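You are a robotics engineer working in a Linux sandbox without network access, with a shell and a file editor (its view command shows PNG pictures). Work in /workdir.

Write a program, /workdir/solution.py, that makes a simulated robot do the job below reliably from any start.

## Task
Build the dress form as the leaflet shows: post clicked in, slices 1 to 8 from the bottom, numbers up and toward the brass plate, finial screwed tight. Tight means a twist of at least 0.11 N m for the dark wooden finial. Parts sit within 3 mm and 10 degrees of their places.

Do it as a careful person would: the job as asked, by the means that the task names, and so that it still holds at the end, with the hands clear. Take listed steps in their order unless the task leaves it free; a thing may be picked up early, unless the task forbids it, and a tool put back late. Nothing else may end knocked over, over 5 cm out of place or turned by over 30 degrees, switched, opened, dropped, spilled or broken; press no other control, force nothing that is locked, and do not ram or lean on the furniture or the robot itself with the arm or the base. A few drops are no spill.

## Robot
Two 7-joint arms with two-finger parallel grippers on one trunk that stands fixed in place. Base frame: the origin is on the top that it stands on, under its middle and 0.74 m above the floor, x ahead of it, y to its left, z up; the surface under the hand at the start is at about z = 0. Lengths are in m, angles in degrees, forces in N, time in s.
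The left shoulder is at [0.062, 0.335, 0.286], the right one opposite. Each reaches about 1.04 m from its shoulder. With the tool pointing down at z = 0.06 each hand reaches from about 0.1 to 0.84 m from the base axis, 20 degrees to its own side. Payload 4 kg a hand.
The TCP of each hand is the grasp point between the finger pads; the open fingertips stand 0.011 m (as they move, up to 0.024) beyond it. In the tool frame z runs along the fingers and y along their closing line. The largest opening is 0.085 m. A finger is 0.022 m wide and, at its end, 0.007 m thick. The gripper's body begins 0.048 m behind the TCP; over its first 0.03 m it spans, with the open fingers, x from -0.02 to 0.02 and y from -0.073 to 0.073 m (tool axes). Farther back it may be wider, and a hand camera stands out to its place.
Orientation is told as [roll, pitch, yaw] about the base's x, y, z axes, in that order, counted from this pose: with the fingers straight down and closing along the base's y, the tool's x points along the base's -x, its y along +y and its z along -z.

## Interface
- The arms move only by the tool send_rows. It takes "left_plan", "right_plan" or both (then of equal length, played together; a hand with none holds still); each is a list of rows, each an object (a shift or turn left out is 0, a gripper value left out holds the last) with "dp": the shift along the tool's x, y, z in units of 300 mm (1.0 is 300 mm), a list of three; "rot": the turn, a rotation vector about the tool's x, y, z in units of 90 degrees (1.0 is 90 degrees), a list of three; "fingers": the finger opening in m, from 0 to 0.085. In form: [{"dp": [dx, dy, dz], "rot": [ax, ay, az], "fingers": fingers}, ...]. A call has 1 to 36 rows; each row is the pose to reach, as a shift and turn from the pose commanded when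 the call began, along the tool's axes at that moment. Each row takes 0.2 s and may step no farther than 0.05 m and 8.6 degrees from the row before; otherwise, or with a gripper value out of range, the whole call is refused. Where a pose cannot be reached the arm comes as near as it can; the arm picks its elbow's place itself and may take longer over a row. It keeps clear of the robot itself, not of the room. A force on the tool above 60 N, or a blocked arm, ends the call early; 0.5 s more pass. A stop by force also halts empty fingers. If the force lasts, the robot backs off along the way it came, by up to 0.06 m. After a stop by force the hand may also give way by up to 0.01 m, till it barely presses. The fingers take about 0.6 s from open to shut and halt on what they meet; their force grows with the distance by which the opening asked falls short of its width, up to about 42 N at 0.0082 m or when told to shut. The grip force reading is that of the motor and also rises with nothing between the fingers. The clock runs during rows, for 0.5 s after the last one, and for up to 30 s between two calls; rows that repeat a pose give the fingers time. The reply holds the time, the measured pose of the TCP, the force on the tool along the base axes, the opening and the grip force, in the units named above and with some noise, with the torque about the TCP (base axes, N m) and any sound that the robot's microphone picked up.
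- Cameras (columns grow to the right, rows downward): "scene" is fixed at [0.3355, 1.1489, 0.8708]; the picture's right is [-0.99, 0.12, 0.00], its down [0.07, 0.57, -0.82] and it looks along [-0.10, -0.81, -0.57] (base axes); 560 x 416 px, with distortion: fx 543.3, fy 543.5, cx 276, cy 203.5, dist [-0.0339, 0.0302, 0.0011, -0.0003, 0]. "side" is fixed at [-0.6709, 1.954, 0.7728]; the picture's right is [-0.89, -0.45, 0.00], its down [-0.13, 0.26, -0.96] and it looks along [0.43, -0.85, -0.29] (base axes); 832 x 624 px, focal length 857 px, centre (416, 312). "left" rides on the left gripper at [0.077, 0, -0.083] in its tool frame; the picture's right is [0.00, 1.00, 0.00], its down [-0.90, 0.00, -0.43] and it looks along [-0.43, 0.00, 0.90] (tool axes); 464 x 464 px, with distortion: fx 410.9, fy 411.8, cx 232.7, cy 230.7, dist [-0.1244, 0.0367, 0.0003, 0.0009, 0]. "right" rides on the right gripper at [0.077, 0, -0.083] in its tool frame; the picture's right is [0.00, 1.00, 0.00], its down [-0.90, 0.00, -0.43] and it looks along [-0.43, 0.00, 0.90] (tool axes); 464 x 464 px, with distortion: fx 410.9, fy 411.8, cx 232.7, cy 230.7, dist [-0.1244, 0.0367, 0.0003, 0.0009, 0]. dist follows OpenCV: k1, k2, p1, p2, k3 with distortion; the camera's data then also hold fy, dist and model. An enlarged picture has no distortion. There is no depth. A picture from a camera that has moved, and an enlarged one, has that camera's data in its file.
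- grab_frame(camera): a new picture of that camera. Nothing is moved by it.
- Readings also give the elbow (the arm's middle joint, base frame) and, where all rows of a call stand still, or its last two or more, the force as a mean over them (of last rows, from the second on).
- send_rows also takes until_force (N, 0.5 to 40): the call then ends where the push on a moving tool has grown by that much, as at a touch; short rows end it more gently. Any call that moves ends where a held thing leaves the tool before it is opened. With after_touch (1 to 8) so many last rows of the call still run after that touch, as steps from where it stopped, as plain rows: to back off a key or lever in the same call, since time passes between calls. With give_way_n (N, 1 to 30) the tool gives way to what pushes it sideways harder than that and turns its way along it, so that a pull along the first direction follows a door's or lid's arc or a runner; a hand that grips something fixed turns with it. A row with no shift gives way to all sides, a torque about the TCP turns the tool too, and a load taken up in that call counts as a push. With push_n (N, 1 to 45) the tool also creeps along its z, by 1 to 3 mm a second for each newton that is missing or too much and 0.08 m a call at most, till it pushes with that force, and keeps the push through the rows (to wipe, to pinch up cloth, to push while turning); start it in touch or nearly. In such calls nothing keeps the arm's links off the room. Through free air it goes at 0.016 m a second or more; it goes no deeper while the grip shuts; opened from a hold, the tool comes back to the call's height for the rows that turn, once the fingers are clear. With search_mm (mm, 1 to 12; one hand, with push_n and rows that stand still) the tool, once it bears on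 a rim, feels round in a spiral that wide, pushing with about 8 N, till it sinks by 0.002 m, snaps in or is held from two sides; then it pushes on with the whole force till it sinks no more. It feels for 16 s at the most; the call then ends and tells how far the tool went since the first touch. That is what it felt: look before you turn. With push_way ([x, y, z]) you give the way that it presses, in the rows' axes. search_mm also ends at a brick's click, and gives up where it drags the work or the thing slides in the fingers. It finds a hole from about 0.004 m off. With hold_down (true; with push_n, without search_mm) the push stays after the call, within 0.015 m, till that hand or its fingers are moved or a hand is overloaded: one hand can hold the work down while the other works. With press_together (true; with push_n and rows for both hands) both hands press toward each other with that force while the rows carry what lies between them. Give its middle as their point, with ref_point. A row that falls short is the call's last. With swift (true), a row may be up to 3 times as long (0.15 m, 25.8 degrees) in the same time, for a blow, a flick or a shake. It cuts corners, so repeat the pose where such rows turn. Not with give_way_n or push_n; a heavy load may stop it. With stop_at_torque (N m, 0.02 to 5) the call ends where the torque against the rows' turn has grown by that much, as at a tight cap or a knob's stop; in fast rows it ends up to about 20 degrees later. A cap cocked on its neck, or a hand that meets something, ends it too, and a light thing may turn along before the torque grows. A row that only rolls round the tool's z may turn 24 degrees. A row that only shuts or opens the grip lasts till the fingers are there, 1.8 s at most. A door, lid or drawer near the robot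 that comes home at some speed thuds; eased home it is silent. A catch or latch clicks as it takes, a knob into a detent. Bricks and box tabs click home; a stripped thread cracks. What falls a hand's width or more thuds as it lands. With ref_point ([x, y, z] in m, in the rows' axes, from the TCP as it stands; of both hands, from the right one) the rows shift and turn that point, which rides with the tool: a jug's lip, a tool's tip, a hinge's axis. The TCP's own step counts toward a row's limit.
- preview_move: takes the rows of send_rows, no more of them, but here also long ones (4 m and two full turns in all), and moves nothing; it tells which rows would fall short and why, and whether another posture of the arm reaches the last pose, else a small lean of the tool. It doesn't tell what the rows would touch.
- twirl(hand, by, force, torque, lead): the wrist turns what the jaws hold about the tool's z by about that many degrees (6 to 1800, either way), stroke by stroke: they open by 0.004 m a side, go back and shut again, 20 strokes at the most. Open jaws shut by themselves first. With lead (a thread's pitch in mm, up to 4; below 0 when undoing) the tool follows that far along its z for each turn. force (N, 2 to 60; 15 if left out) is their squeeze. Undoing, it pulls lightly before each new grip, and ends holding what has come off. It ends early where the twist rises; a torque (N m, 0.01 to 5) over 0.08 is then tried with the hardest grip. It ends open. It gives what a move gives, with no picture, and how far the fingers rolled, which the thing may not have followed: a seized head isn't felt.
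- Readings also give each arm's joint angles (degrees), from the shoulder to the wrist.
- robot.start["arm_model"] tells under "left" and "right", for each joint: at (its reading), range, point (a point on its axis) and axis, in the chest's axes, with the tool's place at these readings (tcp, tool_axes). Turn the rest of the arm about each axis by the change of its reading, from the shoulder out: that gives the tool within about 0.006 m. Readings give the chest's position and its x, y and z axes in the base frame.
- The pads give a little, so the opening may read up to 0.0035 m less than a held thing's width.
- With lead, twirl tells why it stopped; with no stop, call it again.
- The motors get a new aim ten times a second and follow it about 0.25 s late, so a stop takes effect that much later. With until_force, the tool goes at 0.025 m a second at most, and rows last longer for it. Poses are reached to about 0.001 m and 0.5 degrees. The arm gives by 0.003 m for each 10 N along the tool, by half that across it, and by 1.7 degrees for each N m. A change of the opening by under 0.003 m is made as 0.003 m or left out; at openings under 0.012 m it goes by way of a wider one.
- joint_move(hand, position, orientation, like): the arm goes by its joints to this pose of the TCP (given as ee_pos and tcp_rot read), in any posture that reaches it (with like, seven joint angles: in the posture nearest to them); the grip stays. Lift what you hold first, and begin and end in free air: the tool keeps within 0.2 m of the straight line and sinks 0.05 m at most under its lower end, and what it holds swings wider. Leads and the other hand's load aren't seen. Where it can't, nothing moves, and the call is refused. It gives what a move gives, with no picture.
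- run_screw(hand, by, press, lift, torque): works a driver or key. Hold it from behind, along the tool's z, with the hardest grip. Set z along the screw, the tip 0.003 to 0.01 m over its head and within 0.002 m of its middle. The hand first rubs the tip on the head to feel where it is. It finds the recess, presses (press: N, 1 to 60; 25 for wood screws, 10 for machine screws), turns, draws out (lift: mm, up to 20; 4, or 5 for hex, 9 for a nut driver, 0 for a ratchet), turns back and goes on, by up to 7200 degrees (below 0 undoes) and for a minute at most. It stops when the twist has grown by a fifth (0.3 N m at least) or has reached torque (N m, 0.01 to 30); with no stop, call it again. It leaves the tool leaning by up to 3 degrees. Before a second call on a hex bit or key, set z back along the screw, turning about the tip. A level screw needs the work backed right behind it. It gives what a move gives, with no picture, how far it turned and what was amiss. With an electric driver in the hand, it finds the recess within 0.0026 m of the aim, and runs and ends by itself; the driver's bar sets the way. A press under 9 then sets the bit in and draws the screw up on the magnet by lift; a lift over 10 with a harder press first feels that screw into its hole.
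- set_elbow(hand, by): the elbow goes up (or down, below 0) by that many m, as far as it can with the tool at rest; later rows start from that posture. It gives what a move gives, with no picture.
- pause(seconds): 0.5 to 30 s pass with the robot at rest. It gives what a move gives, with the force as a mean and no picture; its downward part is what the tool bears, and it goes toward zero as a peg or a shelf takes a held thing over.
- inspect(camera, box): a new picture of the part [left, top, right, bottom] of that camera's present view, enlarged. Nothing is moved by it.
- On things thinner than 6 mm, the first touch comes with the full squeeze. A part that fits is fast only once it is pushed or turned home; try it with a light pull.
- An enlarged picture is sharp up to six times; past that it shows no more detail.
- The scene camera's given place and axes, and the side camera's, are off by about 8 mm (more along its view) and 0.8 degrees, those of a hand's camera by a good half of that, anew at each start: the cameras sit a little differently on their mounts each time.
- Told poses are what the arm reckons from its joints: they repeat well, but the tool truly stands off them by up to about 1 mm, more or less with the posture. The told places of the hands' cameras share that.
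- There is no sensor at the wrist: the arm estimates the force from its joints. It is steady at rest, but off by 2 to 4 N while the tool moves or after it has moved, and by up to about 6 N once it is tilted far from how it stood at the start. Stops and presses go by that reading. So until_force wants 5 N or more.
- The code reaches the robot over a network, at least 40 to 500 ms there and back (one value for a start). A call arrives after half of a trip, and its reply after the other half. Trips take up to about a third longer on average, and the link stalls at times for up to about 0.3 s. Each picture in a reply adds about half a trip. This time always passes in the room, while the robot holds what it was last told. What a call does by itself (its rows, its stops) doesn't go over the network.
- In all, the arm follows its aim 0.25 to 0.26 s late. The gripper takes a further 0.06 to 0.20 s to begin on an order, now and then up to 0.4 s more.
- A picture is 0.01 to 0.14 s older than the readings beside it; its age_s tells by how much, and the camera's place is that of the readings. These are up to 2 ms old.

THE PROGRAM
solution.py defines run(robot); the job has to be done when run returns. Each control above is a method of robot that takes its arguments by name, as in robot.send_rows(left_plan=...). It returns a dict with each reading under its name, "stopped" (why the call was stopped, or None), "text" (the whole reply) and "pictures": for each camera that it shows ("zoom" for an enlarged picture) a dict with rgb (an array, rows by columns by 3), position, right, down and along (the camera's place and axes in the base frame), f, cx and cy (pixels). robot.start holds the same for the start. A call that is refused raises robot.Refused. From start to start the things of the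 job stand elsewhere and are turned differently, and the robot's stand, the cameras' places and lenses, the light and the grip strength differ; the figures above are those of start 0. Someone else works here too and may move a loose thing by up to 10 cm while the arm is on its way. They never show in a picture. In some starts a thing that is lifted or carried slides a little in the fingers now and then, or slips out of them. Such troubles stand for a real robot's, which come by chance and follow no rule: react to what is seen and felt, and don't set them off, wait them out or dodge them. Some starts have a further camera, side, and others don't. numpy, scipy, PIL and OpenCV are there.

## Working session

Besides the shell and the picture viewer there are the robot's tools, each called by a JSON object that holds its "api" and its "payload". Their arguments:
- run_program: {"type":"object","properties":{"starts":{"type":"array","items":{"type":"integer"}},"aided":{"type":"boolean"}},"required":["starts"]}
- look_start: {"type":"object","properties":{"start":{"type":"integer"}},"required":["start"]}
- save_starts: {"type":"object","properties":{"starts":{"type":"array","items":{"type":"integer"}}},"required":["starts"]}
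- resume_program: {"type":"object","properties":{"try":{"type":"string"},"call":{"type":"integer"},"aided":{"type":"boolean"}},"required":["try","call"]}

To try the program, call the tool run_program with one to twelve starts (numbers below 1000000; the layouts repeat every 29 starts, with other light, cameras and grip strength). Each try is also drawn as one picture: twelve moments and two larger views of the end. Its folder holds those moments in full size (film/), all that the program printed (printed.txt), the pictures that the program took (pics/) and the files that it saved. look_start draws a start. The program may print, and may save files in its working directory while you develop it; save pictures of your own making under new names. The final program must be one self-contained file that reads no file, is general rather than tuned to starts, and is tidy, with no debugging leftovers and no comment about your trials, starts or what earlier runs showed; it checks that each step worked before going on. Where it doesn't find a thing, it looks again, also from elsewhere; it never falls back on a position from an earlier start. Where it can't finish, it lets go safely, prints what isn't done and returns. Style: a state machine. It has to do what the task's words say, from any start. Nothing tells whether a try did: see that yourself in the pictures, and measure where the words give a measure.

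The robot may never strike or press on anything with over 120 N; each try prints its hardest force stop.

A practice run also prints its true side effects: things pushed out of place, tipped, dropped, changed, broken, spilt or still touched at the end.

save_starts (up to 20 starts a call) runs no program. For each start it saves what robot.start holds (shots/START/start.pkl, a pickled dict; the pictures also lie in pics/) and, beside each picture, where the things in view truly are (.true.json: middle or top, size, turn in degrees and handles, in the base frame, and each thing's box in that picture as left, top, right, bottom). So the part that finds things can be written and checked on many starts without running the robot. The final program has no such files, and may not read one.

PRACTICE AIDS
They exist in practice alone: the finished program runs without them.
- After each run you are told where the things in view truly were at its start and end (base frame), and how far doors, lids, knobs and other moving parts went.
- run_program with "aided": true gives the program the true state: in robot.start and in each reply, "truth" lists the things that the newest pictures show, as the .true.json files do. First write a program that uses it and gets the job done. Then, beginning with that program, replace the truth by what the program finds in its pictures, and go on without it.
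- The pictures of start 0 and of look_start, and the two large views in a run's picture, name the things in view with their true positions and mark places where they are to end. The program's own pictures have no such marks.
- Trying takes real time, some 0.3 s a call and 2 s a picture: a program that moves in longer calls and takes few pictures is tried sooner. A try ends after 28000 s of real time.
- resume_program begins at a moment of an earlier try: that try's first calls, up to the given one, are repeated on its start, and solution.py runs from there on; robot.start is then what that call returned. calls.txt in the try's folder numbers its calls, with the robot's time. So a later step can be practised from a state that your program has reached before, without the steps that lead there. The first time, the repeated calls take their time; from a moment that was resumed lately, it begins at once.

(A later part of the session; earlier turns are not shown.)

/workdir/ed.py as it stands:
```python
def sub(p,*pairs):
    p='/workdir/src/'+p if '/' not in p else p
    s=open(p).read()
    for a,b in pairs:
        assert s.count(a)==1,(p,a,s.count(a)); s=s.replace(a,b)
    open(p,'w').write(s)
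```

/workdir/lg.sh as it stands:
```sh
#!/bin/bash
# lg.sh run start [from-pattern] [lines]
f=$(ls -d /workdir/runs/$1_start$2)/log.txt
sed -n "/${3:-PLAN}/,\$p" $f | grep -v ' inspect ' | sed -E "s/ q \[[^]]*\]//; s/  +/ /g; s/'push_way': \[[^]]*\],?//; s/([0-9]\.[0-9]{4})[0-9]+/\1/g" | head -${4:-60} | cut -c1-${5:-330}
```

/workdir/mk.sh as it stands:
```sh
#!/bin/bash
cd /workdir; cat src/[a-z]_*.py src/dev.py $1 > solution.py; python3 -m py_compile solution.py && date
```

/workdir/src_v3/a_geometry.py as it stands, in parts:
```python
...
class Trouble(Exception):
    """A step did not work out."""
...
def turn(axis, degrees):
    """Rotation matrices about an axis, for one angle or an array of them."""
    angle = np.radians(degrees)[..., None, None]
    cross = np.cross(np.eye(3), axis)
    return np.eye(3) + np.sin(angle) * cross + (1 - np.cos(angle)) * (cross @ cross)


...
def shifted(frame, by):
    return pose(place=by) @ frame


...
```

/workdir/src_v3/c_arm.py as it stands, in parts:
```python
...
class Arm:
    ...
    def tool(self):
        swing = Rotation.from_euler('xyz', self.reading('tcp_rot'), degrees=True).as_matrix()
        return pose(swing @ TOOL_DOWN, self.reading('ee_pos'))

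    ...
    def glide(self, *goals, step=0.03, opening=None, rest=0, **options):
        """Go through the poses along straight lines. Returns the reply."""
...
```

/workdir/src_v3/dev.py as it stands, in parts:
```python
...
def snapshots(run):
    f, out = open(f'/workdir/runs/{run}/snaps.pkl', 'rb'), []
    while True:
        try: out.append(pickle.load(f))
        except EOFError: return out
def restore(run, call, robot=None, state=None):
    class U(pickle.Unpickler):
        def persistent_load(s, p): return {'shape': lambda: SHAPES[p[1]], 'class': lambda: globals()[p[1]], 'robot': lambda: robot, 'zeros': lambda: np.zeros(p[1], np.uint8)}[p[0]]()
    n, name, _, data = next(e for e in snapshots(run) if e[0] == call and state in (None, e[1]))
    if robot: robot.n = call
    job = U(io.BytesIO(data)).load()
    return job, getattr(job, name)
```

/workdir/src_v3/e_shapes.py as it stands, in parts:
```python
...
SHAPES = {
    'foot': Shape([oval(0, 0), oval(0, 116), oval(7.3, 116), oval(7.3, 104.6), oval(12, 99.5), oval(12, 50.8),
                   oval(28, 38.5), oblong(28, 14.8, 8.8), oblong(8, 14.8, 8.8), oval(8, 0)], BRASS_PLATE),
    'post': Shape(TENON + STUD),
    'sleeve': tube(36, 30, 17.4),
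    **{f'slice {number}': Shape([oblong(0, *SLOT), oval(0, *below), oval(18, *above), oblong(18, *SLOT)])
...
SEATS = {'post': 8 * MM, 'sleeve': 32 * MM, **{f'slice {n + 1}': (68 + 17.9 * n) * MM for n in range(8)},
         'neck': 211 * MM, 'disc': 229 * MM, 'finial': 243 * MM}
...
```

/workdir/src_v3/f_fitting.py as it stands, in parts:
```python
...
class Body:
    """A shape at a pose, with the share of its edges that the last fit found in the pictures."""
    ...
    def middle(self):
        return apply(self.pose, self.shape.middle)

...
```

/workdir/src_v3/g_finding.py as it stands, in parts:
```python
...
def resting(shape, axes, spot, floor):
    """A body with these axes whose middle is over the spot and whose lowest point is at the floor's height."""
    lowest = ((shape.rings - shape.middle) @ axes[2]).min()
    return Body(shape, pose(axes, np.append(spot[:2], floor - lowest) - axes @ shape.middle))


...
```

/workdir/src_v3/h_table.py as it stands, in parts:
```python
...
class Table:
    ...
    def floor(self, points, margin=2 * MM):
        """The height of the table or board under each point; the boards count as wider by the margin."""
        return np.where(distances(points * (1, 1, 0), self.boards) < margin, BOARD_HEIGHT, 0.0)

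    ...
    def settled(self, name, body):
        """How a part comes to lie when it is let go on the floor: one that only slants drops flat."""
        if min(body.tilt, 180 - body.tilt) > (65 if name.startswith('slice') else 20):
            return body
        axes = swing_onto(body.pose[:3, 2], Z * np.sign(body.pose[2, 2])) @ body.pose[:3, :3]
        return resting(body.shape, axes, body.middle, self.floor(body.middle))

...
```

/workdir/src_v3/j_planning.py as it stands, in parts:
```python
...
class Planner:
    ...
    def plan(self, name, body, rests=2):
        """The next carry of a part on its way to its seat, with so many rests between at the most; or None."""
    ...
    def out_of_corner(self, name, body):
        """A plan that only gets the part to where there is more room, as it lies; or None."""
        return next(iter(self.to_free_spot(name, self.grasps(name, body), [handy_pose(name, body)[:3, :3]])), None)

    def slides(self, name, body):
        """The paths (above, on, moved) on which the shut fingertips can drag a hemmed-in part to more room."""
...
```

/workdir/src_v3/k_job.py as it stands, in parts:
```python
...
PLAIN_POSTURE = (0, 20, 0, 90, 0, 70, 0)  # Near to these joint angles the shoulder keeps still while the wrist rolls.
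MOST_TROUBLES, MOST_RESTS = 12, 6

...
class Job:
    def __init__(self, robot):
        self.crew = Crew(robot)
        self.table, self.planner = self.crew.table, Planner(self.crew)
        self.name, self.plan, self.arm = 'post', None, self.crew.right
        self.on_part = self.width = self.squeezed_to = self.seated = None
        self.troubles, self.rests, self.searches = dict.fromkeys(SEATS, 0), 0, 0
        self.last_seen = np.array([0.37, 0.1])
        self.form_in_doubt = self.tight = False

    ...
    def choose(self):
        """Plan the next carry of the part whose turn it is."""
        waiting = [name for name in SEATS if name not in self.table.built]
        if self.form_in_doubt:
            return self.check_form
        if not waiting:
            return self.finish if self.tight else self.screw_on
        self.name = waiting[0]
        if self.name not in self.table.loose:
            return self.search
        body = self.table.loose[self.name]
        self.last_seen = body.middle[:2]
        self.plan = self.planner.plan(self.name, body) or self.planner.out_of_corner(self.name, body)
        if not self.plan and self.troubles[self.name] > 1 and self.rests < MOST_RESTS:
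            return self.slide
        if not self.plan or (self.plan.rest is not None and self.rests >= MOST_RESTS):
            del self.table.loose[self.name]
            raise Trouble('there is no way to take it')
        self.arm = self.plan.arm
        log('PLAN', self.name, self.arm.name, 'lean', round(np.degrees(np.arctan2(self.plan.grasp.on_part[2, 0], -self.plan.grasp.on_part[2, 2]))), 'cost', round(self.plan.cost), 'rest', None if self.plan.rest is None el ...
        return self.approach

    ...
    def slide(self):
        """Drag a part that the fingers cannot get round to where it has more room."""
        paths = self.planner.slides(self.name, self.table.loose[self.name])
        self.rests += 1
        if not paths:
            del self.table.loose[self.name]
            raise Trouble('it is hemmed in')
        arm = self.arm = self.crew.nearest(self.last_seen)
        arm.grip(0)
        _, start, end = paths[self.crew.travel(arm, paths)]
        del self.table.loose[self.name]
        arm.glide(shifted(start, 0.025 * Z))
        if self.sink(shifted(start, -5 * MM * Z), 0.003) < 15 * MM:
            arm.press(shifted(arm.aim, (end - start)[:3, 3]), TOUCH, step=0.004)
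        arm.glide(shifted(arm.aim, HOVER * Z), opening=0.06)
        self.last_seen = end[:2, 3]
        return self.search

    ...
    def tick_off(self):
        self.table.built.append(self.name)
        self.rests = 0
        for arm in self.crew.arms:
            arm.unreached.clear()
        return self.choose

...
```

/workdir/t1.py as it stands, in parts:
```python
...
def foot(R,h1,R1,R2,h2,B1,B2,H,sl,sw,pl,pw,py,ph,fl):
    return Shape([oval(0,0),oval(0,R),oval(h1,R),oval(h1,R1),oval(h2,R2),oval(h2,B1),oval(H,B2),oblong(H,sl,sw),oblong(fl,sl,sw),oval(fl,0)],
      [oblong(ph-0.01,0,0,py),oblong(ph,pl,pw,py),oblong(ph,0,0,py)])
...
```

```bash
cd /workdir && nproc && free -g | head -2 && cat t57.py t62.py | cut -c1-240; ls runs/*/snaps.pkl | awk -F/ '{print $2}' | tr '\n' ' '; cat runs/047_start229/pics/358_zoom.json; cat runs/047_start229/pics/359_zoom.json; cat src/b_kinematics.py
```

```text
2
               total        used        free      shared  buff/cache   available
Mem:               3           0           3           0           0           3
from lab import *
from vf import fits
names=list(SEATS)
for st,yaw in ((187,180),(188,-92),(190,145)):
    run=f'runs/037_start{st}'; F=fits(run); start,arms,P=logged(run)
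    for h,a in arms.items():
        e=[e for e in F if e[1].camera.arm.name==h][-1]; a.camera.correction,a.camera.white=e[2],e[3]
    L=open(run+'/log.txt').read().split('\n'); out=[]; name=None
    for i,l in enumerate(L):
        if l.startswith('STATE check_form'): name=' '.join(l.split()[2:-1])
        if l.startswith('form at') and name in('slice 1','slice 4','disc'):
            n=int(L[i-2].split()[-1]); parts=names[:names.index(name)]
            f=find_foot(P[n],parts); ms=[]
            for y in (heading(f.pose[:3,0]),yaw,yaw+7,yaw+15,yaw+90,yaw+180):
                b=Body(f.shape,pose(turn(Z,y),f.pose[:3,3])); fit(b,[P[n+1]],LEVEL,covers=stacked(b.pose,parts)); ms.append(f'{heading(b.pose[:3,0]):.0f}/{b.match:.2f}')
            print(st,name,ms)
from lab import *
from vf import fits
names=list(SEATS)
def share(p,b,parts):
    plate=covered(p,[Body(PLATE_ALONE,b.pose)],0)&~covered(p,stacked(b.pose,parts),1)
    return (p.colours['warm']&plate).sum()/(plate.sum()+50)
for st,yaw in ((187,180),(188,-92),(190,145)):
    run=f'runs/038_start{st}'; F=fits(run); start,arms,P=logged(run)
    for h,a in arms.items():
        e=[e for e in F if e[1].camera.arm.name==h][-1]; a.camera.correction,a.camera.white=e[2],e[3]
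    L=open(run+'/log.txt').read().split('\n'); out=[]; name=None
    for i,l in enumerate(L):
        if l.startswith('STATE check_form'): name=' '.join(l.split()[2:-1])
        if l.startswith('form at') and name in('sleeve','slice 1','slice 4','slice 7','disc'):
            n=int(L[i-2].split()[-1]); parts=names[:names.index(name)+1]
            f=find_foot(P[n],parts); ms=[]
            for y in (heading(f.pose[:3,0]),yaw,yaw+7,yaw+15,yaw+25,yaw+40,yaw+90,yaw+180):
                b=Body(f.shape,pose(turn(Z,y),f.pose[:3,3])); fit(b,[P[n+1]],LEVEL,covers=stacked(b.pose,parts)); ms.append(f'{heading(b.pose[:3,0]):.0f}/{b.match:.2f}/{share(P[n+1],b,parts):.2f}')
            print(st,name,' '.join(ms))
017_start116 017_start121 017_start127 017_start133 017_start142 017_start144 018_start146 018_start147 018_start148 018_start149 018_start150 018_start151 018_start152 018_start153 019_start154 019_start155 019_start156 019_start157 019_start158 019_start159 019_start160 019_start161 019_start162 019_start163 021_start156 025_start164 025_start165 025_start166 025_start167 025_start168 025_start169 025_start170 025_start171 025_start172 025_start173 026_start164 027_start164 029_start164 033_start164 036_start175 036_start188 036_start190 037_start186 037_start187 037_start188 037_start190 038_start186 038_start187 038_start188 038_start190 039_start187 043_start211 {"position": [0.4799, 0.3796, 0.5463], "right": [0.0002, -1.0, -0.0], "down": [-1.0, -0.0002, 0.0005], "along": [-0.0005, 0.0, -1.0], "f": 381.3, "cx": 233.3, "cy": 230.7, "age_s": 0.027}{"position": [0.4801, 0.3795, 0.5463], "right": [0.0008, -1.0, 0.0007], "down": [-1.0, -0.0008, 0.0009], "along": [-0.0009, -0.0007, -1.0], "f": 1880.8, "cx": 233.0, "cy": 242.2, "age_s": 0.03}
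# --------------------------------------------------------------------------------------------------------------
# The robot's shape and kinematics
# --------------------------------------------------------------------------------------------------------------

WIDEST = 0.085
CAMERA_PLACE = np.array([0.077, 0.0, -0.083])
CAMERA_LEAN = 25.6
MAST = [rod((0.05, 0, 0), (-0.11, 0, 0.85), 0.03), Solid(pose(place=(0.04, 0, 0.03)), (0.09, 0.06, 0.045))]
SWIVELS = np.arange(-80.0, 81.0, 16.0)
JOINT_MARGIN = 7.0
LINK_MARGIN = 0.015


def tip_reach(opening):
    """How far the fingertips stand beyond the TCP."""
    return 0.024 - 0.057 + np.sqrt(0.057 ** 2 - (0.005 + 0.369 * opening) ** 2)


def hand_balls(opening):
    """Balls (x, y, z, radius; tool frame) that fill the gripper, its cameras and the wrist."""
    tip, half = tip_reach(opening), opening / 2
    crank = np.radians(39 - 46 * opening / WIDEST)
    knuckle = (0.0306 + 0.03 * np.cos(crank), 0.0317 * np.sin(crank) - 0.0835)
    outer_link = np.linspace((half + 0.024, tip - 0.052), knuckle, 4)
    inner_link = np.linspace((half + 0.009, tip - 0.046), (0.0132, -0.0775), 4)[:3]
    quarter = [(0.0102, half + y, tip - 0.0008, 0.0008) for y in (0.0008, 0.0067)]
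    quarter += [(x, half + 0.0038, tip - back, 0.0038) for x in (0.0025, 0.0075) for back in (0.0038, 0.010)]
    quarter += [(0.005, half + 0.007, tip - back, 0.007) for back in (0.016, 0.027, 0.038)]
    quarter += [(0.006, y, z, 0.009) for y, z in outer_link] + [(0.012, y, z, 0.009) for y, z in inner_link]
    side = quarter + [(-x, y, z, radius) for x, y, z, radius in quarter]
    side += [(0, 0.036, -0.083, 0.019), (0, 0.018, -0.072, 0.021), (0.060, 0.029, -0.157, 0.023),
             (-0.045, 0.008, -0.095, 0.011), (-0.045, 0.008, -0.114, 0.011),
             (0.088, 0.006, -0.095, 0.010), (0.091, 0.006, -0.108, 0.010)]
    middle = [(0, 0, -0.066, 0.019), (0, 0, -0.095, 0.024), (0.076, 0, -0.103, 0.015), (0.060, 0, -0.157, 0.023)]
    middle += [(x, 0, -0.053, 0.005) for x in (-0.014, 0.014)] + [(x, 0, -0.102, 0.017) for x in (0.033, 0.056)]
    middle += [(0, 0, z, 0.040) for z in (-0.135, -0.165, -0.195, -0.225)]
    return np.array(side + [(x, -y, z, radius) for x, y, z, radius in side] + middle)


def ball_gaps(frames, balls, solids):
    """The least gap between the solids and the balls, for each of the frames that carry the balls."""
    centres = np.einsum('nij,kj->nki', frames[:, :3, :3], balls[:, :3]) + frames[:, None, :3, 3]
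    return (distances(centres, solids) - balls[:, 3]).min(axis=1)


def euler_zyz(axes, flip):
    first = np.arctan2(flip * axes[..., 1, 2], flip * axes[..., 0, 2])
    second = flip * np.arccos(np.clip(axes[..., 2, 2], -1, 1))
    third = np.arctan2(flip * axes[..., 2, 1], -flip * axes[..., 2, 0])
    return np.degrees(np.stack([first, second, third], axis=-1))


class Kinematics:
    """Forward and inverse kinematics of one arm, for whole arrays of postures at once."""

    def __init__(self, model, chest):
        self.limits = np.array(model['range'], float)
        self.axes = unit(np.array(model['axis']) @ chest[:3, :3].T)
        self.points = apply(chest, model['point'])
        self.tool = chest @ pose(np.array(model['tool_axes']).T, model['tcp'])
        tool, points, axes = self.forward(-np.array(model['at'])[None])
        self.tool, self.points, self.axes = tool[0], points[0], axes[0]
        self.signs = np.sign([axis[1 if i % 2 else 2] for i, axis in enumerate(self.axes)])
        self.shoulder = np.append(self.points[0, :2], self.points[1, 2])
        self.upper, self.fore = self.points[3, 2] - self.points[1, 2], self.points[5, 2] - self.points[3, 2]
        self.hand = self.tool[2, 3] - self.points[5, 2]
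        self.column = rod(self.shoulder * (1, 1, 0), self.shoulder + 0.04 * Z, 0.05)

    def forward(self, joints):
        """Tool poses, and the points and axes of the joints."""
        axes, place = np.tile(np.eye(3), (len(joints), 1, 1)), np.zeros((len(joints), 3))
        joint_points, joint_axes = [], []
        for axis, point, angle in zip(self.axes, self.points, joints.T):
            joint_points.append(axes @ point + place)
            joint_axes.append(axes @ axis)
            axes = axes @ turn(axis, angle)
            place = joint_points[-1] - axes @ point
        tool = np.tile(np.eye(4), (len(joints), 1, 1))
        tool[:, :3, :3], tool[:, :3, 3] = axes @ self.tool[:3, :3], axes @ self.tool[:3, 3] + place
        return tool, np.stack(joint_points, axis=1), np.stack(joint_axes, axis=1)

    def postures(self, frames):
        """Joint angles [frame, way, joint] for each way to hold elbow, shoulder and wrist; NaN where there are none."""
        ways = np.array(list(itertools.product(SWIVELS, (1, -1), (1, -1))))
        goals = np.repeat(frames, len(ways), axis=0)
        swivel, shoulder_flip, wrist_flip = np.tile(ways, (len(frames), 1)).T
        wrist = goals[:, :3, 3] - self.hand * goals[:, :3, 2]
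        for _ in range(3):
            joints = self._solve(wrist, goals[:, :3, :3], np.radians(swivel), shoulder_flip, wrist_flip)
            miss = goals[:, :3, 3] - self.forward(joints)[0][:, :3, 3]
            wrist = wrist + miss
        joints[(np.linalg.norm(miss, axis=1) > 0.006) | (self.slack(joints) < JOINT_MARGIN)] = np.nan
        return joints.reshape(len(frames), len(ways), 7)

    def _solve(self, wrist, tool_axes, swivel, shoulder_flip, wrist_flip):
        line = unit(wrist - self.shoulder)
        span = np.clip(np.linalg.norm(wrist - self.shoulder, axis=1), 0.15, self.upper + self.fore - 0.004)[:, None]
        sideways = unit(np.cross(Z, line))
        outward = np.cos(swivel)[:, None] * np.cross(line, sideways) + np.sin(swivel)[:, None] * sideways
        along = (span ** 2 + self.upper ** 2 - self.fore ** 2) / (2 * span)
        elbow = along * line + np.sqrt(self.upper ** 2 - along ** 2) * outward
        upper, fore = unit(elbow), unit(span * line - elbow)
        hinge = self.signs[3] * unit(np.cross(upper, fore))
        bend = self.signs[3] * np.degrees(np.arccos(np.clip((upper * fore).sum(axis=1), -1, 1)))
        upper_axes = np.stack([np.cross(hinge, upper), hinge, upper], axis=2)
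        wrist_axes = (upper_axes @ turn(Y, bend)).transpose(0, 2, 1) @ tool_axes @ self.tool[:3, :3].T
        return self.signs * np.column_stack([euler_zyz(upper_axes, shoulder_flip), bend,
                                             euler_zyz(wrist_axes, wrist_flip)])

    def slack(self, joints):
        return np.minimum(joints - self.limits[:, 0], self.limits[:, 1] - joints).min(axis=-1)

    def gaps(self, joints, solids):
        """Tool poses, and the least gap between the arm's links and the solids or the robot itself."""
        tool, points, _ = self.forward(joints)
        shoulder, elbow, wrist = points[:, 1, None], points[:, 3, None], points[:, 5, None]
        share = np.linspace(0, 1, 8)[:, None]
        upper, fore = shoulder + share[3:] * (elbow - shoulder), elbow + share * (wrist - elbow)
        hand = wrist + share * (tool[:, None, :3, 3] - wrist)
        links = distances(np.concatenate([upper, fore, hand[:, :3]], axis=1), solids + MAST) - 0.052
        column = distances(np.concatenate([fore[:, 5:], hand], axis=1), [self.column]) - 0.06
        folded = np.linalg.norm(upper[:, :, None] - hand[:, None, 2:], axis=3) - 0.12
        return tool, np.minimum.reduce([links.min(axis=1), column.min(axis=1), folded.min(axis=(1, 2))])

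    def solids(self, joints):
        """The arm as an obstacle for the other one."""
        tool, points, _ = (value[0] for value in self.forward(joints[None]))
        shoulder, elbow, wrist = points[1], points[3], points[5]
        hand = Solid(tool @ pose(place=(0.022, 0, -0.078)), (0.082, 0.076, 0.102), 0.04)
        return [self.column, hand] + [rod(a - 0.04 * unit(b - a), b + 0.04 * unit(b - a), 0.055) for a, b in
                                      ((shoulder, elbow), (elbow, wrist), (wrist, apply(tool, (0, 0, -0.18))))]
```

```bash
cd /workdir && cat > t72.py <<'E'
import glob, sys, time
exec(compile(''.join(open(f).read() for f in sorted(glob.glob('/workdir/src/[a-z]_*.py'))+['/workdir/src/dev.py']),'src_all','exec'))
def load(run,name):
    n=next(e[0] for e in snapshots(run) if e[1]=='approach' and e[2]==name)
    job,_=restore(run,n,None,'approach')
    for a in job.crew.arms: a.unreached=[]
    job.planner.tried=[]
    return job
if __name__=='__main__':
    run=sys.argv[1]
    for name in sys.argv[2].split(','):
        job=load(run,name); t=job.table
        print(run,name,'foot',t.foot.middle,'middle',t.middle)
        for spot in eval(sys.argv[3]):
            for yaw in eval(sys.argv[4]):
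                p=np.array([*spot,0.]); body=resting(SHAPES[name],turn(Z,yaw)@turn(Y,180),p,t.floor(p)); chain=[]
                for k in range(6):
                    t.loose[name]=body; t0=time.time(); pl=job.planner.plan(name,body); how='p'
                    if not pl: pl=job.planner.out_of_corner(name,body); how='c'
                    if not pl: chain.append('NONE'); break
                    lean=round(np.degrees(np.arccos(-pl.grasp.tool[2,2])))
                    if pl.rest is None: chain.append(f'seat {pl.arm.name[0]} {pl.cost:.0f} lean {lean}'); break
                    body=t.settled(name,Body(SHAPES[name],pl.rest))
                    chain.append(f'{how} {pl.arm.name[0]} {pl.cost:.0f} lean {lean} -> tilt {Body(SHAPES[name],pl.rest).tilt:.0f} at {body.middle[:2].round(2)} ({time.time()-t0:.0f}s)')
                print('  ',spot,yaw,' | '.join(chain),flush=True)
E
timeout 550 python3 t72.py 025_start171 "slice 3" "[(0.48,0.38),(0.41,-0.04)]" "[25,205]"
```

```text
025_start171 slice 3 foot [ 0.3167 -0.0814  0.014 ] middle -0.08123519883695116
   (0.48, 0.38) 25 p r 229 lean 50 -> tilt 60 at [0.5  0.38] (9s) | seat r 138 lean 35
   (0.48, 0.38) 205 p r 184 lean 50 -> tilt 60 at [0.5  0.38] (3s) | seat r 48 lean 40
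   (0.41, -0.04) 25 p l 243 lean 5 -> tilt 180 at [0.5  0.38] (12s) | p r 232 lean 50 -> tilt 60 at [0.5  0.38] (8s) | seat r 138 lean 35
   (0.41, -0.04) 205 p l 240 lean 5 -> tilt 180 at [0.5  0.38] (12s) | p l 191 lean 50 -> tilt 60 at [0.5  0.38] (3s) | seat l 60 lean 40
```

```bash
cd /workdir && python3 - <<'E'
from ed import sub
sub('k_job.py',
("MOST_TROUBLES, MOST_RESTS = 12, 6","MOST_TROUBLES, MOST_RESTS, MOST_DRAGS = 15, 8, 6"),
("""        self.troubles, self.rests, self.searches = dict.fromkeys(SEATS, 0), 0, 0
""","""        self.troubles, self.rests, self.drags, self.searches = dict.fromkeys(SEATS, 0), 0, 0, 0
"""),
("""        if not self.plan and self.troubles[self.name] > 1 and self.rests < MOST_RESTS:
            return self.slide
        if not self.plan or (self.plan.rest is not None and self.rests >= MOST_RESTS):
            del self.table.loose[self.name]
            raise Trouble('there is no way to take it')
""","""        if not self.plan and self.troubles[self.name] > 1 and self.drags < MOST_DRAGS:
            return self.slide
        if not self.plan or (self.plan.rest is not None and self.rests >= MOST_RESTS):
            del self.table.loose[self.name]
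            raise Trouble('it has been put down too often' if self.plan else 'there is no way to take it')
"""),
("""        paths = self.planner.slides(self.name, self.table.loose[self.name])
        self.rests += 1
""","""        paths = self.planner.slides(self.name, self.table.loose[self.name])
"""),
("""        del self.table.loose[self.name]
        arm.glide(shifted(start, 0.025 * Z))
""","""        del self.table.loose[self.name]
        self.drags += 1
        arm.glide(shifted(start, 0.025 * Z))
"""),
("""        self.rests = 0
        for arm""","""        self.rests = self.drags = 0
        for arm"""))
E
(timeout 560 python3 t72.py 025_start171 "slice 1,slice 2,slice 4,slice 5" "[(0.48,0.38),(0.45,-0.06)]" "[25,115]" > o1.txt 2>&1 &) ; OMP_NUM_THREADS=1 timeout 560 python3 t72.py 025_start171 "slice 6,slice 7,slice 8" "[(0.48,0.38),(0.45,-0.06)]" "[25,115]" > o2.txt 2>&1; sleep 5; cat o1.txt o2.txt
```

```text
025_start171 slice 1 foot [ 0.3164 -0.0808  0.014 ] middle -0.08123519883695116
   (0.48, 0.38) 25 p r 202 lean 65 -> tilt 60 at [0.24 0.36] (13s) | seat l 64 lean 40
   (0.48, 0.38) 115 p l 195 lean 65 -> tilt 60 at [0.24 0.36] (5s) | seat r 48 lean 40
   (0.45, -0.06) 25 p l 233 lean 0 -> tilt 180 at [0.5  0.38] (18s) | p l 187 lean 65 -> tilt 60 at [0.24 0.36] (4s) | seat r 48 lean 40
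   (0.45, -0.06) 115 p l 233 lean 0 -> tilt 180 at [0.5  0.38] (21s) | p l 187 lean 65 -> tilt 60 at [0.24 0.36] (4s) | seat r 48 lean 40
/workdir/t72.py:21: RuntimeWarning: invalid value encountered in arccos
  lean=round(np.degrees(np.arccos(-pl.grasp.tool[2,2])))
025_start171 slice 2 foot [ 0.3166 -0.0812  0.014 ] middle -0.08123519883695116
Traceback (most recent call last):
  File "/workdir/t72.py", line 21, in <module>
    lean=round(np.degrees(np.arccos(-pl.grasp.tool[2,2])))
ValueError: cannot convert float NaN to integer
025_start171 slice 6 foot [ 0.3153 -0.0807  0.014 ] middle -0.08123519883695116
   (0.48, 0.38) 25 p r 186 lean 65 -> tilt 60 at [0.32 0.34] (5s) | seat l 31 lean 35
   (0.48, 0.38) 115 p l 182 lean 50 -> tilt 60 at [0.5  0.38] (6s) | seat l 41 lean 30
   (0.45, -0.06) 25 p l 230 lean 0 -> tilt 180 at [0.5  0.38] (15s) | p r 182 lean 65 -> tilt 60 at [0.32 0.34] (4s) | seat l 31 lean 35
   (0.45, -0.06) 115 p l 230 lean 0 -> tilt 180 at [0.5  0.38] (21s) | p l 182 lean 50 -> tilt 60 at [0.5  0.38] (4s) | seat l 41 lean 30
025_start171 slice 7 foot [ 0.3155 -0.0806  0.014 ] middle -0.08123519883695116
   (0.48, 0.38) 25 p r 223 lean 65 -> tilt 60 at [0.32 0.34] (4s) | seat l 76 lean 25
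   (0.48, 0.38) 115 p l 219 lean 50 -> tilt 60 at [0.5  0.38] (5s) | seat l 74 lean 21
   (0.45, -0.06) 25 p l 271 lean 5 -> tilt 180 at [0.5  0.38] (18s) | p l 216 lean 65 -> tilt 60 at [0.32 0.34] (4s) | seat r 74 lean 21
   (0.45, -0.06) 115 p r 246 lean 60 -> tilt 60 at [0.5  0.38] (5s) | seat l 74 lean 21
025_start171 slice 8 foot [ 0.3158 -0.0811  0.014 ] middle -0.08123519883695116
   (0.48, 0.38) 25 p r 169 lean 60 -> tilt 60 at [ 0.3  -0.34] (4s) | seat l 25 lean 5
   (0.48, 0.38) 115 p l 173 lean 50 -> tilt 60 at [ 0.34 -0.5 ] (5s) | seat r 28 lean 10
   (0.45, -0.06) 25 p l 233 lean 5 -> tilt 180 at [ 0.3  -0.34] (18s) | p l 176 lean 60 -> tilt 60 at [0.3  0.12] (6s) | seat r 19 lean 0
   (0.45, -0.06) 115 p r 164 lean 60 -> tilt 60 at [ 0.3  -0.34] (4s) | seat l 25 lean 5
```

```bash
cd /workdir && sed -i 's/np.arccos(-pl.grasp.tool\[2,2\])/np.arccos(min(1,-pl.grasp.tool[2,2]))/' t72.py && timeout 500 python3 t72.py 025_start171 "slice 2,slice 4,slice 5" "[(0.48,0.38),(0.45,-0.06)]" "[25]"; ./mk.sh
```

```text
025_start171 slice 2 foot [ 0.3166 -0.0812  0.014 ] middle -0.08123519883695116
   (0.48, 0.38) 25 p r 236 lean 60 -> tilt 60 at [0.5  0.38] (15s) | p l 163 lean 0 -> tilt 0 at [0.5  0.38] (6s) | seat r 47 lean 40
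   (0.45, -0.06) 25 p l 234 lean 0 -> tilt 180 at [0.5  0.38] (13s) | p l 191 lean 60 -> tilt 60 at [0.5  0.38] (3s) | seat l 61 lean 40
025_start171 slice 4 foot [ 0.3159 -0.081   0.014 ] middle -0.08123519883695116
   (0.48, 0.38) 25 p r 219 lean 65 -> tilt 60 at [0.5  0.38] (3s) | seat r 96 lean 35
   (0.45, -0.06) 25 p l 246 lean 0 -> tilt 180 at [0.5  0.38] (11s) | p r 214 lean 65 -> tilt 60 at [0.5  0.38] (3s) | seat r 96 lean 35
025_start171 slice 5 foot [ 0.3152 -0.0808  0.014 ] middle -0.08123519883695116
   (0.48, 0.38) 25 p r 208 lean 50 -> tilt 60 at [0.5  0.38] (3s) | seat r 78 lean 35
   (0.45, -0.06) 25 p l 242 lean 0 -> tilt 180 at [0.5  0.38] (11s) | p r 206 lean 65 -> tilt 60 at [0.5  0.38] (3s) | seat r 78 lean 35
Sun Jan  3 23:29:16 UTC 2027
```

{"api": "run_program", "payload": {"starts": [229]}}

```text
start 229: the program ran to its end; ended at 1144 s after 535 calls; force stops 0; side effects: none; picture: runs/048_start229/film.png
truly, at the start (base frame, m): dress form foot middle [0.316, -0.081, 0.014], turned -179.0 degrees; long dark sleeve middle [0.473, 0.262, 0.026], turned -19.0 degrees; dress form slice middle [0.253, -0.413, 0.017], turned 143.0 degrees; dress form slice middle [0.361, 0.207, 0.017], turned 90.0 degrees; dress form slice middle [0.241, 0.057, 0.017], turned 32.0 degrees; dress form slice middle [0.361, -0.242, 0.017], turned -100.0 degrees; dress form slice middle [0.265, 0.167, 0.017], turned 15.0 degrees; dress form slice middle [0.39, -0.358, 0.017], turned -67.0 degrees; dress form slice middle [0.411, 0.06, 0.017], turned 115.0 degrees; dress form slice middle [0.27, -0.243, 0.017], turned -84.0 degrees; short pale neck middle [0.487, -0.406, 0.017], turned -41.0 degrees; brass neck disc middle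 [0.462, -0.162, 0.008], turned 70.0 degrees; flat metal post middle [0.451, 0.205, 0.132], turned -90.0 degrees; dark wooden finial middle [0.477, -0.292, 0.022], turned -55.0 degrees; dress form leaflet middle [0.615, -0.106, 0.133], turned -91.0 degrees; finial board middle [0.358, -0.305, 0.009], turned -90.0 degrees
truly, at the end (base frame, m): dress form foot middle [0.316, -0.081, 0.014], turned -179.0 degrees; long dark sleeve middle [0.316, -0.082, 0.05], turned -39.0 degrees; dress form slice middle [0.315, -0.082, 0.077], turned -180.0 degrees; dress form slice middle [0.315, -0.082, 0.095], turned -180.0 degrees; dress form slice middle [0.316, -0.082, 0.113], turned -180.0 degrees; dress form slice middle [0.316, -0.08, 0.131], turned -180.0 degrees; dress form slice middle [0.316, -0.077, 0.149], turned 180.0 degrees; dress form slice middle [0.316, -0.078, 0.167], turned -180.0 degrees; dress form slice middle [0.316, -0.079, 0.185], turned -180.0 degrees; dress form slice middle [0.316, -0.081, 0.203], turned 180.0 degrees; short pale neck middle [0.317, -0.082, 0.221], turned 0.0 degrees; brass neck disc middle [0.317, -0.082, 0.234], turned 21.0 degrees; flat metal post middle [0.316, -0.081, 0.128], turned 0.0 degrees; dark wooden finial middle [0.316, -0.081, 0.255], turned -172.0 degrees
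finial: it does not go in
The dress form is built.
```

```bash
cd /workdir && grep -n "STATE.*slice [23]" runs/048_start229/log.txt; ./lg.sh 048 229 "PLAN finial" 60 260
```

```text
202:STATE approach slice 2 153
208:STATE take slice 2 157
215:STATE carry slice 2 162
222:STATE thread slice 2 166
229:STATE leave slice 2 171
234:STATE tick_off slice 2 174
235:STATE choose slice 2 174
237:STATE approach slice 3 174
245:STATE take slice 3 180
252:STATE carry slice 3 185
261:STATE thread slice 3 191
268:STATE leave slice 3 196
273:STATE tick_off slice 3 199
274:STATE choose slice 3 199
PLAN finial right lean -40 cost 125 rest None [-18.4845 -0. 32.405 ] 0.044
STATE approach finial 369
 370 send_ r 745.1 [0.3404, -0.4599, 0.6603] [0.0, 54.9, -179.8] F [-0.2, 0.7, -6.1] w 0.0435 0.0 
 371 joint l 748.7 [0.4427, 0.2101, 0.4841] [6.6, -18.1, -65.5] F [0.4, 0.2, -1.5] w 0.0424 0.1 dq 4 
 372 joint l 752.2 [0.34, 0.3997, 0.6605] [0.1, -55.0, -0.3] F [-0.5, 1.1, -1.3] w 0.0424 0.1 dq 1 
 373 joint r 755.4 [0.4784, -0.489, 0.3316] [-4.9, 30.1, -119.8] F [-0.6, -1.5, -1.2] w 0.0435 0.0 dq 0 
 374 joint r 758.5 [0.4808, -0.3493, 0.0973] [31.6, 49.5, -30.9] F [1.0, -2.5, -0.1] w 0.0435 0.1 dq 0 
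look 0.78 [2.4678 3.4196 0.0643] [ 0.5945 0.4346 -0.2021] tilt 94
STATE take finial 375
 376 send_ r 760.0 [0.4827, -0.3297, 0.0717] [31.7, 50.1, -31.3] F [0.0, -1.7, 0.2] w 0.0435 0.1 
 377 send_ r 762.4 [0.4823, -0.3074, 0.0382] [31.8, 50.0, -31.2] F [0.7, -4.3, -0.2] w 0.0435 0.1 {'until_force': 7.0} 
 378 send_ r 764.2 [0.4827, -0.308, 0.039] [31.8, 49.9, -31.3] F [0.4, -4.2, -0.1] w 0.0272 45.9 
 379 send_ r 766.0 [0.4829, -0.3081, 0.1086] [31.7, 49.9, -31.3] F [0.5, -3.5, -1.4] w 0.0272 46.1 
in hand 0.8 [-0.3996 1.6078 -0.3882] [0.9988 0.5368 3.037 ]
STATE carry finial 380
 381 joint r 769.3 [0.4663, -0.2404, 0.1168] [-12.1, 18.4, -46.4] F [0.0, -2.8, 0.9] w 0.0272 46.1 dq 0 
 382 joint r 771.8 [0.3941, -0.204, 0.2331] [-23.0, -9.3, -43.5] F [-1.6, 1.5, 0.1] w 0.0272 45.8 dq 1 
 383 joint r 774.7 [0.3204, -0.0836, 0.2985] [-1.1, -40.7, -39.2] F [-1.5, 1.6, -1.4] w 0.0272 45.8 dq 2 
in hand 0.82 [-0.8906 -0.5942 0.7363] [-0.0043 -0.426 -1.5969]
top 0.68 [ 3.8746 -2.162 0. ] -0.1
STATE thread finial 385
 386 send_ r 777.6 [0.3043, -0.0711, 0.2983] [-1.1, -40.2, -39.2] F [-0.8, 1.6, -1.9] w 0.0272 45.9 
in hand 0.82 [0.3849 0.2321 0.0124] [-0.02 0.0544 0.7894]
 388 send_ r 779.2 [0.3045, -0.072, 0.2809] [-1.1, -40.2, -39.2] F [-2.8, 0.9, -1.3] w 0.0272 46.6 
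 389 send_ r 780.7 [0.3046, -0.0716, 0.2805] [-1.1, -40.2, -39.3] F [-2.8, 0.7, -0.1] w 0.0272 45.7 {'until_force': 7.0} ["stopped in row 4 (right hand): the force on the tool changed by as much as was asked; the commanded pose now lies on the row's line, as f
blocked at [ 0.3202 -0.0833 0.2485] [0. 0. 0.]
 390 send_ r 781.5 [0.3033, -0.0712, 0.286] [-1.1, -40.1, -39.7] F [-1.2, 0.4, -1.6] w 0.0272 45.8 
in hand 0.82 [-0.2112 0.1357 -0.027 ] [0.0406 0.0548 0.5459]
 392 send_ r 783.0 [0.3031, -0.0707, 0.2807] [-1.2, -40.2, -39.7] F [0.7, 2.1, -1.0] w 0.0272 45.8 
 393 send_ r 784.4 [0.3033, -0.0707, 0.2804] [-1.1, -40.2, -39.8] F [0.4, 1.9, 0.3] w 0.0272 46.0 {'until_force': 7.0} ["stopped in row 4 (right hand): the force on the tool changed by as much as was asked; the commanded pose now lies on the row's line, as far
blocked at [ 0.319 -0.0825 0.2485] [-0.0008 0.0006 -0. ]
 394 send_ r 785.2 [0.3024, -0.0715, 0.286] [-1.8, -40.1, -38.8] F [-0.5, 0.9, -1.3] w 0.0272 45.8 
in hand 0.82 [ 0.395 -0.2595 -0.5677] [-0.1221 -0.1463 -0.0959]
 396 send_ r 786.7 [0.3048, -0.0726, 0.2806] [-1.8, -40.2, -38.8] F [-1.1, 1.8, -0.6] w 0.0272 45.9 
 397 send_ r 788.1 [0.3046, -0.0723, 0.2806] [-1.8, -40.1, -38.8] F [-2.1, 3.0, -1.4] w 0.0272 46.3 {'until_force': 7.0} ["stopped in row 4 (right hand): the force on the tool changed by as much as was asked; the commanded pose now lies on the row's line, as f
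blocked at [ 0.3195 -0.084 0.2489] [ 0.0008 -0.0006 0. ]
 398 send_ r 789.0 [0.3047, -0.0728, 0.2855] [-1.1, -40.1, -39.3] F [-2.2, 3.4, -2.0] w 0.0272 45.4 
in hand 0.82 [-0.5893 0.2308 0.54 ] [-0.0434 -0.1509 0.785 ]
 400 send_ r 790.4 [0.303, -0.0725, 0.2803] [-1.2, -40.2, -39.6] F [-0.9, 1.3, -0.3] w 0.0272 46.1 
 401 send_ r 791.8 [0.3029, -0.0723, 0.2804] [-1.1, -40.1, -39.7] F [-1.2, 1.4, -1.0] w 0.0272 46.1 {'until_force': 7.0} ["stopped in row 4 (right hand): the force on the tool changed by as much as was asked; the commanded pose now lies on the row's line, as f
blocked at [ 0.3187 -0.0842 0.2486] [-0.0009 -0.0003 0. ]
 402 send_ r 792.7 [0.3028, -0.0723, 0.2865] [-0.5, -39.7, -39.6] F [-1.1, 0.7, -1.6] w 0.0272 45.7 
in hand 0.82 [ 0.4555 -0.1691 0.0646] [-0.1716 0.262 -0.0948]
 404 send_ r 794.1 [0.3041, -0.0711, 0.2813] [-0.7, -40.3, -39.6] F [-0.1, 1.7, -1.6] w 0.0272 46.1 
 405 send_ r 795.5 [0.3042, -0.0711, 0.2803] [-0.7, -40.2, -39.6] F [-1.0, 1.3, -0.9] w 0.0272 45.9 {'until_force': 7.0} ["stopped in row 4 (right hand): the force on the tool changed by as much as was asked; the commanded pose now lies on the row's line, as f
blocked at [ 0.3198 -0.0828 0.2482] [ 0.0001 0.0009 -0. ]
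 406 send_ r 796.3 [0.3039, -0.0702, 0.2858] [-0.6, -40.2, -39.7] F [-1.1, 1.2, -1.8] w 0.0272 46.2 
in hand 0.83 [ 0.2147 -0.4111 -0.2584] [ 0.2269 0.128 -1.0401]
 408 send_ r 797.8 [0.304, -0.0726, 0.2808] [-0.7, -40.2, -39.6] F [-1.3, 2.5, -1.0] w 0.0272 46.1 
 409 send_ r 799.2 [0.3042, -0.0724, 0.2804] [-0.7, -40.2, -39.6] F [-1.3, 2.3, -0.9] w 0.0272 46.2 {'until_force': 7.0} ["stopped in row 4 (right hand): the force on the tool changed by as much as was asked; the commanded pose now lies on the row's line, as f
blocked at [ 0.3193 -0.0841 0.2484] [-0.0001 -0.0009 0. ]
 410 send_ r 800.1 [0.3041, -0.072, 0.2862] [-1.2, -40.2, -39.5] F [-2.0, 1.6, -2.5] w 0.0272 45.8 
in hand 0.83 [-0.2961 0.0774 0.2741] [-0.1771 -0.634 0.5754]
 412 send_ r 801.5 [0.3049, -0.0714, 0.2808] [-1.2, -39.7, -39.7] F [-1.0, 1.2, -0.4] w 0.0272 46.5 
 413 send_ r 803.0 [0.3049, -0.0709, 0.2806] [-1.2, -39.6, -39.7] F [-1.5, 1.3, -0.6] w 0.0272 45.7 {'until_force': 7.0} ["stopped in row 4 (right hand): the force on the tool changed by as much as was asked; the commanded pose now lies on the row's line, as f
blocked at [ 0.3199 -0.083 0.2484] [0.0009 0.0003 0. ]
 414 send_ r 803.9 [0.305, -0.0712, 0.2865] [-1.2, -39.6, -39.2] F [-0.2, 1.8, -2.2] w 0.0272 46.1 
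in hand 0.82 [ 0.2145 0.4438 -0.561 ] [0.0686 0.4444 0.9326]
 416 send_ r 805.3 [0.3033, -0.0709, 0.2804] [-1.4, -40.2, -39.1] F [-0.9, 1.3, 0.5] w 0.0272 45.9 
 417 send_ r 806.8 [0.3034, -0.0706, 0.2804] [-1.3, -40.1, -39.1] F [-0.8, 2.0, -0.6] w 0.0272 45.9 {'until_force': 7.0} ["stopped in row 4 (right hand): the force on the tool changed by as much as was asked; the commanded pose now lies on the row's line, as f
```

```bash
cd /workdir && grep -n "^top\|^form at\|TROUBLE\|^SEATED\|^PLAN" runs/048_start229/log.txt | cut -c1-150; grep -c blocked runs/048_start229/log.txt; cat vf.py; grep -n "def find_post_top" -A32 src/g_finding.py
```

```text
85:PLAN post right lean -35 cost 3 rest None [-5.9926  0.     78.5583] 0.03
108:top 0.65 [-0.8803 -2.1778  0.    ] -0.4
123:SEATED post 0.82 0.82 [2.2173 0.2977 1.0743] [0.0983 0.0603 0.591 ]
126:PLAN sleeve left lean -40 cost 11 rest None [-5.5844  0.     27.1845] 0.046
148:top 0.64 [0.3023 1.1805 0.    ] -0.0
161:SEATED sleeve 0.9 0.9 [-0.0917 -0.0622  0.9718] [ 0.4248  0.0539 -0.4915]
164:PLAN slice 1 right lean -40 cost 47 rest None [-2.9033  1.     21.9892] 0.074
186:top 0.76 [ 0.8239 -1.6415  0.    ] -0.4
198:SEATED slice 1 0.86 0.86 [ 0.1861 -0.3142  1.0722] [0.0948 0.1729 0.4714]
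201:PLAN slice 2 right lean -40 cost 76 rest None [-2.9033  1.     21.9892] 0.074
221:top 0.78 [ 0.8427 -0.836   0.    ] -0.2
233:SEATED slice 2 0.81 0.81 [-0.1855 -0.1439  0.8818] [0.0627 0.2297 0.2732]
236:PLAN slice 3 left lean -40 cost 59 rest None [ 3.6082  1.     22.8293] 0.068
260:top 0.75 [-0.6654  1.6781  0.    ] 0.2
272:SEATED slice 3 0.74 0.74 [0.0448 0.0362 1.3038] [-0.4091  0.0643 -0.2723]
275:PLAN slice 4 right lean -40 cost 199 rest None [ 4.2386 -1.5    23.5806] 0.062
301:top 0.75 [1.1274 1.8382 0.    ] 1.0
313:SEATED slice 4 0.79 0.79 [-0.6263 -0.0369  1.9207] [0.1087 0.1135 0.0059]
316:PLAN slice 5 left lean -35 cost 34 rest None [ 2.808  -4.     22.4685] 0.07200000000000001
340:top 0.73 [-0.7806  0.0111  0.    ] -0.8
352:SEATED slice 5 0.83 0.83 [-0.1433  0.397   1.418 ] [-0.4275 -0.0004 -0.0395]
355:PLAN slice 6 right lean -35 cost 73 rest None [ 2.808  -4.     22.4685] 0.07200000000000001
380:top 0.73 [0.3469 0.204  0.    ] 0.4
392:SEATED slice 6 0.78 0.77 [-0.6869 -0.3195  2.2016] [-0.0011 -0.0676  0.0526]
395:PLAN slice 7 right lean -20 cost 84 rest None [-5.2196 -0.7219 27.5262] 0.07
416:top 0.71 [-0.6488 -2.5673  0.    ] 0.7
428:SEATED slice 7 0.79 0.79 [ 0.3289 -0.1878  1.1122] [ 0.0038  0.0828 -0.366 ]
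431:PLAN slice 8 left lean 0 cost 19 rest None [ 0.      0.     21.3964] 0.06
453:top 0.71 [-0.2264  1.3166  0.    ] -1.1
465:SEATED slice 8 0.71 0.61 [-0.5228  0.1608  1.8333] [-0.2898  0.7462 -0.1745]
468:PLAN neck right lean 0 cost 19 rest None [ 0.      0.     23.3993] 0.044
488:top 0.7 [-0.0977  0.305   0.    ] 0.7
500:SEATED neck 0.76 0.76 [-0.2155  0.0023  2.423 ] [-0.3318  0.0908  0.5481]
503:PLAN disc left lean 20 cost 2 rest None [ 4.8104  0.     18.0944] 0.048
524:top 0.81 [0.2231 0.4065 0.    ] -0.6
542:SEATED disc 0.91 0.91 [ 0.0034 -0.5994  1.8364] [-0.1983 -1.4564 -0.3622]
545:PLAN finial right lean -40 cost 125 rest None [-18.4845  -0.      32.405 ] 0.044
568:top 0.68 [ 3.8746 -2.162   0.    ] -0.1
697:TROUBLE finial it does not go in
719:form at [ 0.3162 -0.0811 -0.    ] -179.50625704133185 0.7217407885853592
721:PLAN finial right lean -50 cost 239 rest None [-19.6037   0.      27.0203] 0.044
743:top 0.68 [-3.8262 -0.1475  0.    ] -0.0
761:SEATED finial 0.79 0.79 [ 0.6437 -0.844   0.1464] [-0.0961  0.4326  0.7677]
769:SEATED finial 0.79 0.79 [ 2.8691 -1.5612  1.2119] [ 0.875  -1.7835 -0.5817]
789:SEATED finial 0.79 0.79 [-1.1947 -0.5857 -0.3636] [ 0.4395 -0.1475  0.1765]
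23
"""vf.py run start first count [tag]: draw logged fits"""
from lab import *
import sys
def fits(run):
    start,arms,P=logged(run); out=[]
    for tag,n,corr,white,bs in mock.load(run+'/fits.pkl'):
        p=P[n]; out.append((tag,p,corr,white,[Body(SHAPES[nm] if nm else POST_END,T,m) for nm,T,m in bs]))
    return out
def use(e): e[1].camera.correction,e[1].camera.white=e[2],e[3]; return e[1]
if __name__=='__main__':
    F=[e for e in fits(f'runs/{sys.argv[1]}_start{sys.argv[2]}') if len(sys.argv)<6 or e[0] in sys.argv[5].split(',')]; a=int(sys.argv[3]); ims=[]
    for e in F[a:][:int(sys.argv[4])]:
        im=draw(use(e),e[4],gain=1.2); cv2.putText(im,f'{e[0]} {e[1].n} {e[4][0].match:.2f}',(8,36),0,1.2,(0,255,255),2); ims.append(im)
    sheet(ims,'my/sheet.png',cols=min(len(ims),5),size=380 if len(ims)>3 else 500,gain=1); print(len(F))
171:def find_post_top(picture, foot, built, held):
172-    """The standing post, fitted from many places about where a foot at that pose has it; its tip counts the most."""
173-    fits = []
174-    for shift in [0 * X, *2.5 * MM * direction(np.arange(0, 360, 60)), *5 * MM * direction(np.arange(0, 360, 30))]:
175-        post, *covers = *stacked(shifted(foot, shift), built), held
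176-        fit(post, [picture], (0.005, 0.005, 1e-5, 0.05, 0.05, 3), NARROWING[2:], covers)
177-        post.match = np.sqrt(post.match * fit(Body(POST_TIP, post.pose), [picture], FIXED, (0.4,), covers).match)
178-        fits.append(post)
179-    return max(fits, key=lambda post: post.match)
180-
181-
182-def find_seated(name, frame, picture, covers):
183-    """The part fitted from several places about that pose on the form, with its likeness: (likeness, body)."""
184-    ways, fits = [0 * X, *direction(np.arange(0, 360, 60))], []
185-    for way in ways:
186-        body = Body(SHAPES[name], shifted(frame, 3 * MM * way))
187-        fits.append(fit(body, [picture], (0.005, 0.005, 0.005, 2, 2, 10), covers=covers))
188-        if body.match > 0.7:
189-            break
190-    body = max(fits, key=lambda body: body.match)
191-    nearby = [Body(body.shape, shifted(body.pose, 0.8 * MM * way), body.match) for way in ways]
192-    return max(likeness(name, near, [picture]) for near in nearby) if name in COLOURS else body.match, body
193-
194-
195-def calibrate(foot, pictures):
196-    """Fit the foot and the camera's place on its mount together. Tells whether all the pictures then agree."""
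197-    for picture in pictures:
198-        alone = guesses(foot.shape, [foot.pose[:3, :3]], foot.middle, [Sighting(picture, foot.middle, 'black')])[0][1]
199-        fit(alone, [picture], (0.03, 0.03, 0.03, 1, 1, 30))
200-        picture.jitter = inverse(picture.frame) @ foot.pose @ inverse(alone.pose) @ picture.frame
201-    fit(foot, pictures, LEVEL, (2, 2, 1.4, 1, 0.7, 0.5, 0.4, 0.4), calibrate=pictures[0].camera)
202-    apart = [fit(Body(foot.shape, foot.pose), [picture]) for picture in pictures]
203-    return all(body.match > 0.5 and np.linalg.norm(body.middle - foot.middle) < 3 * MM for body in apart)
```

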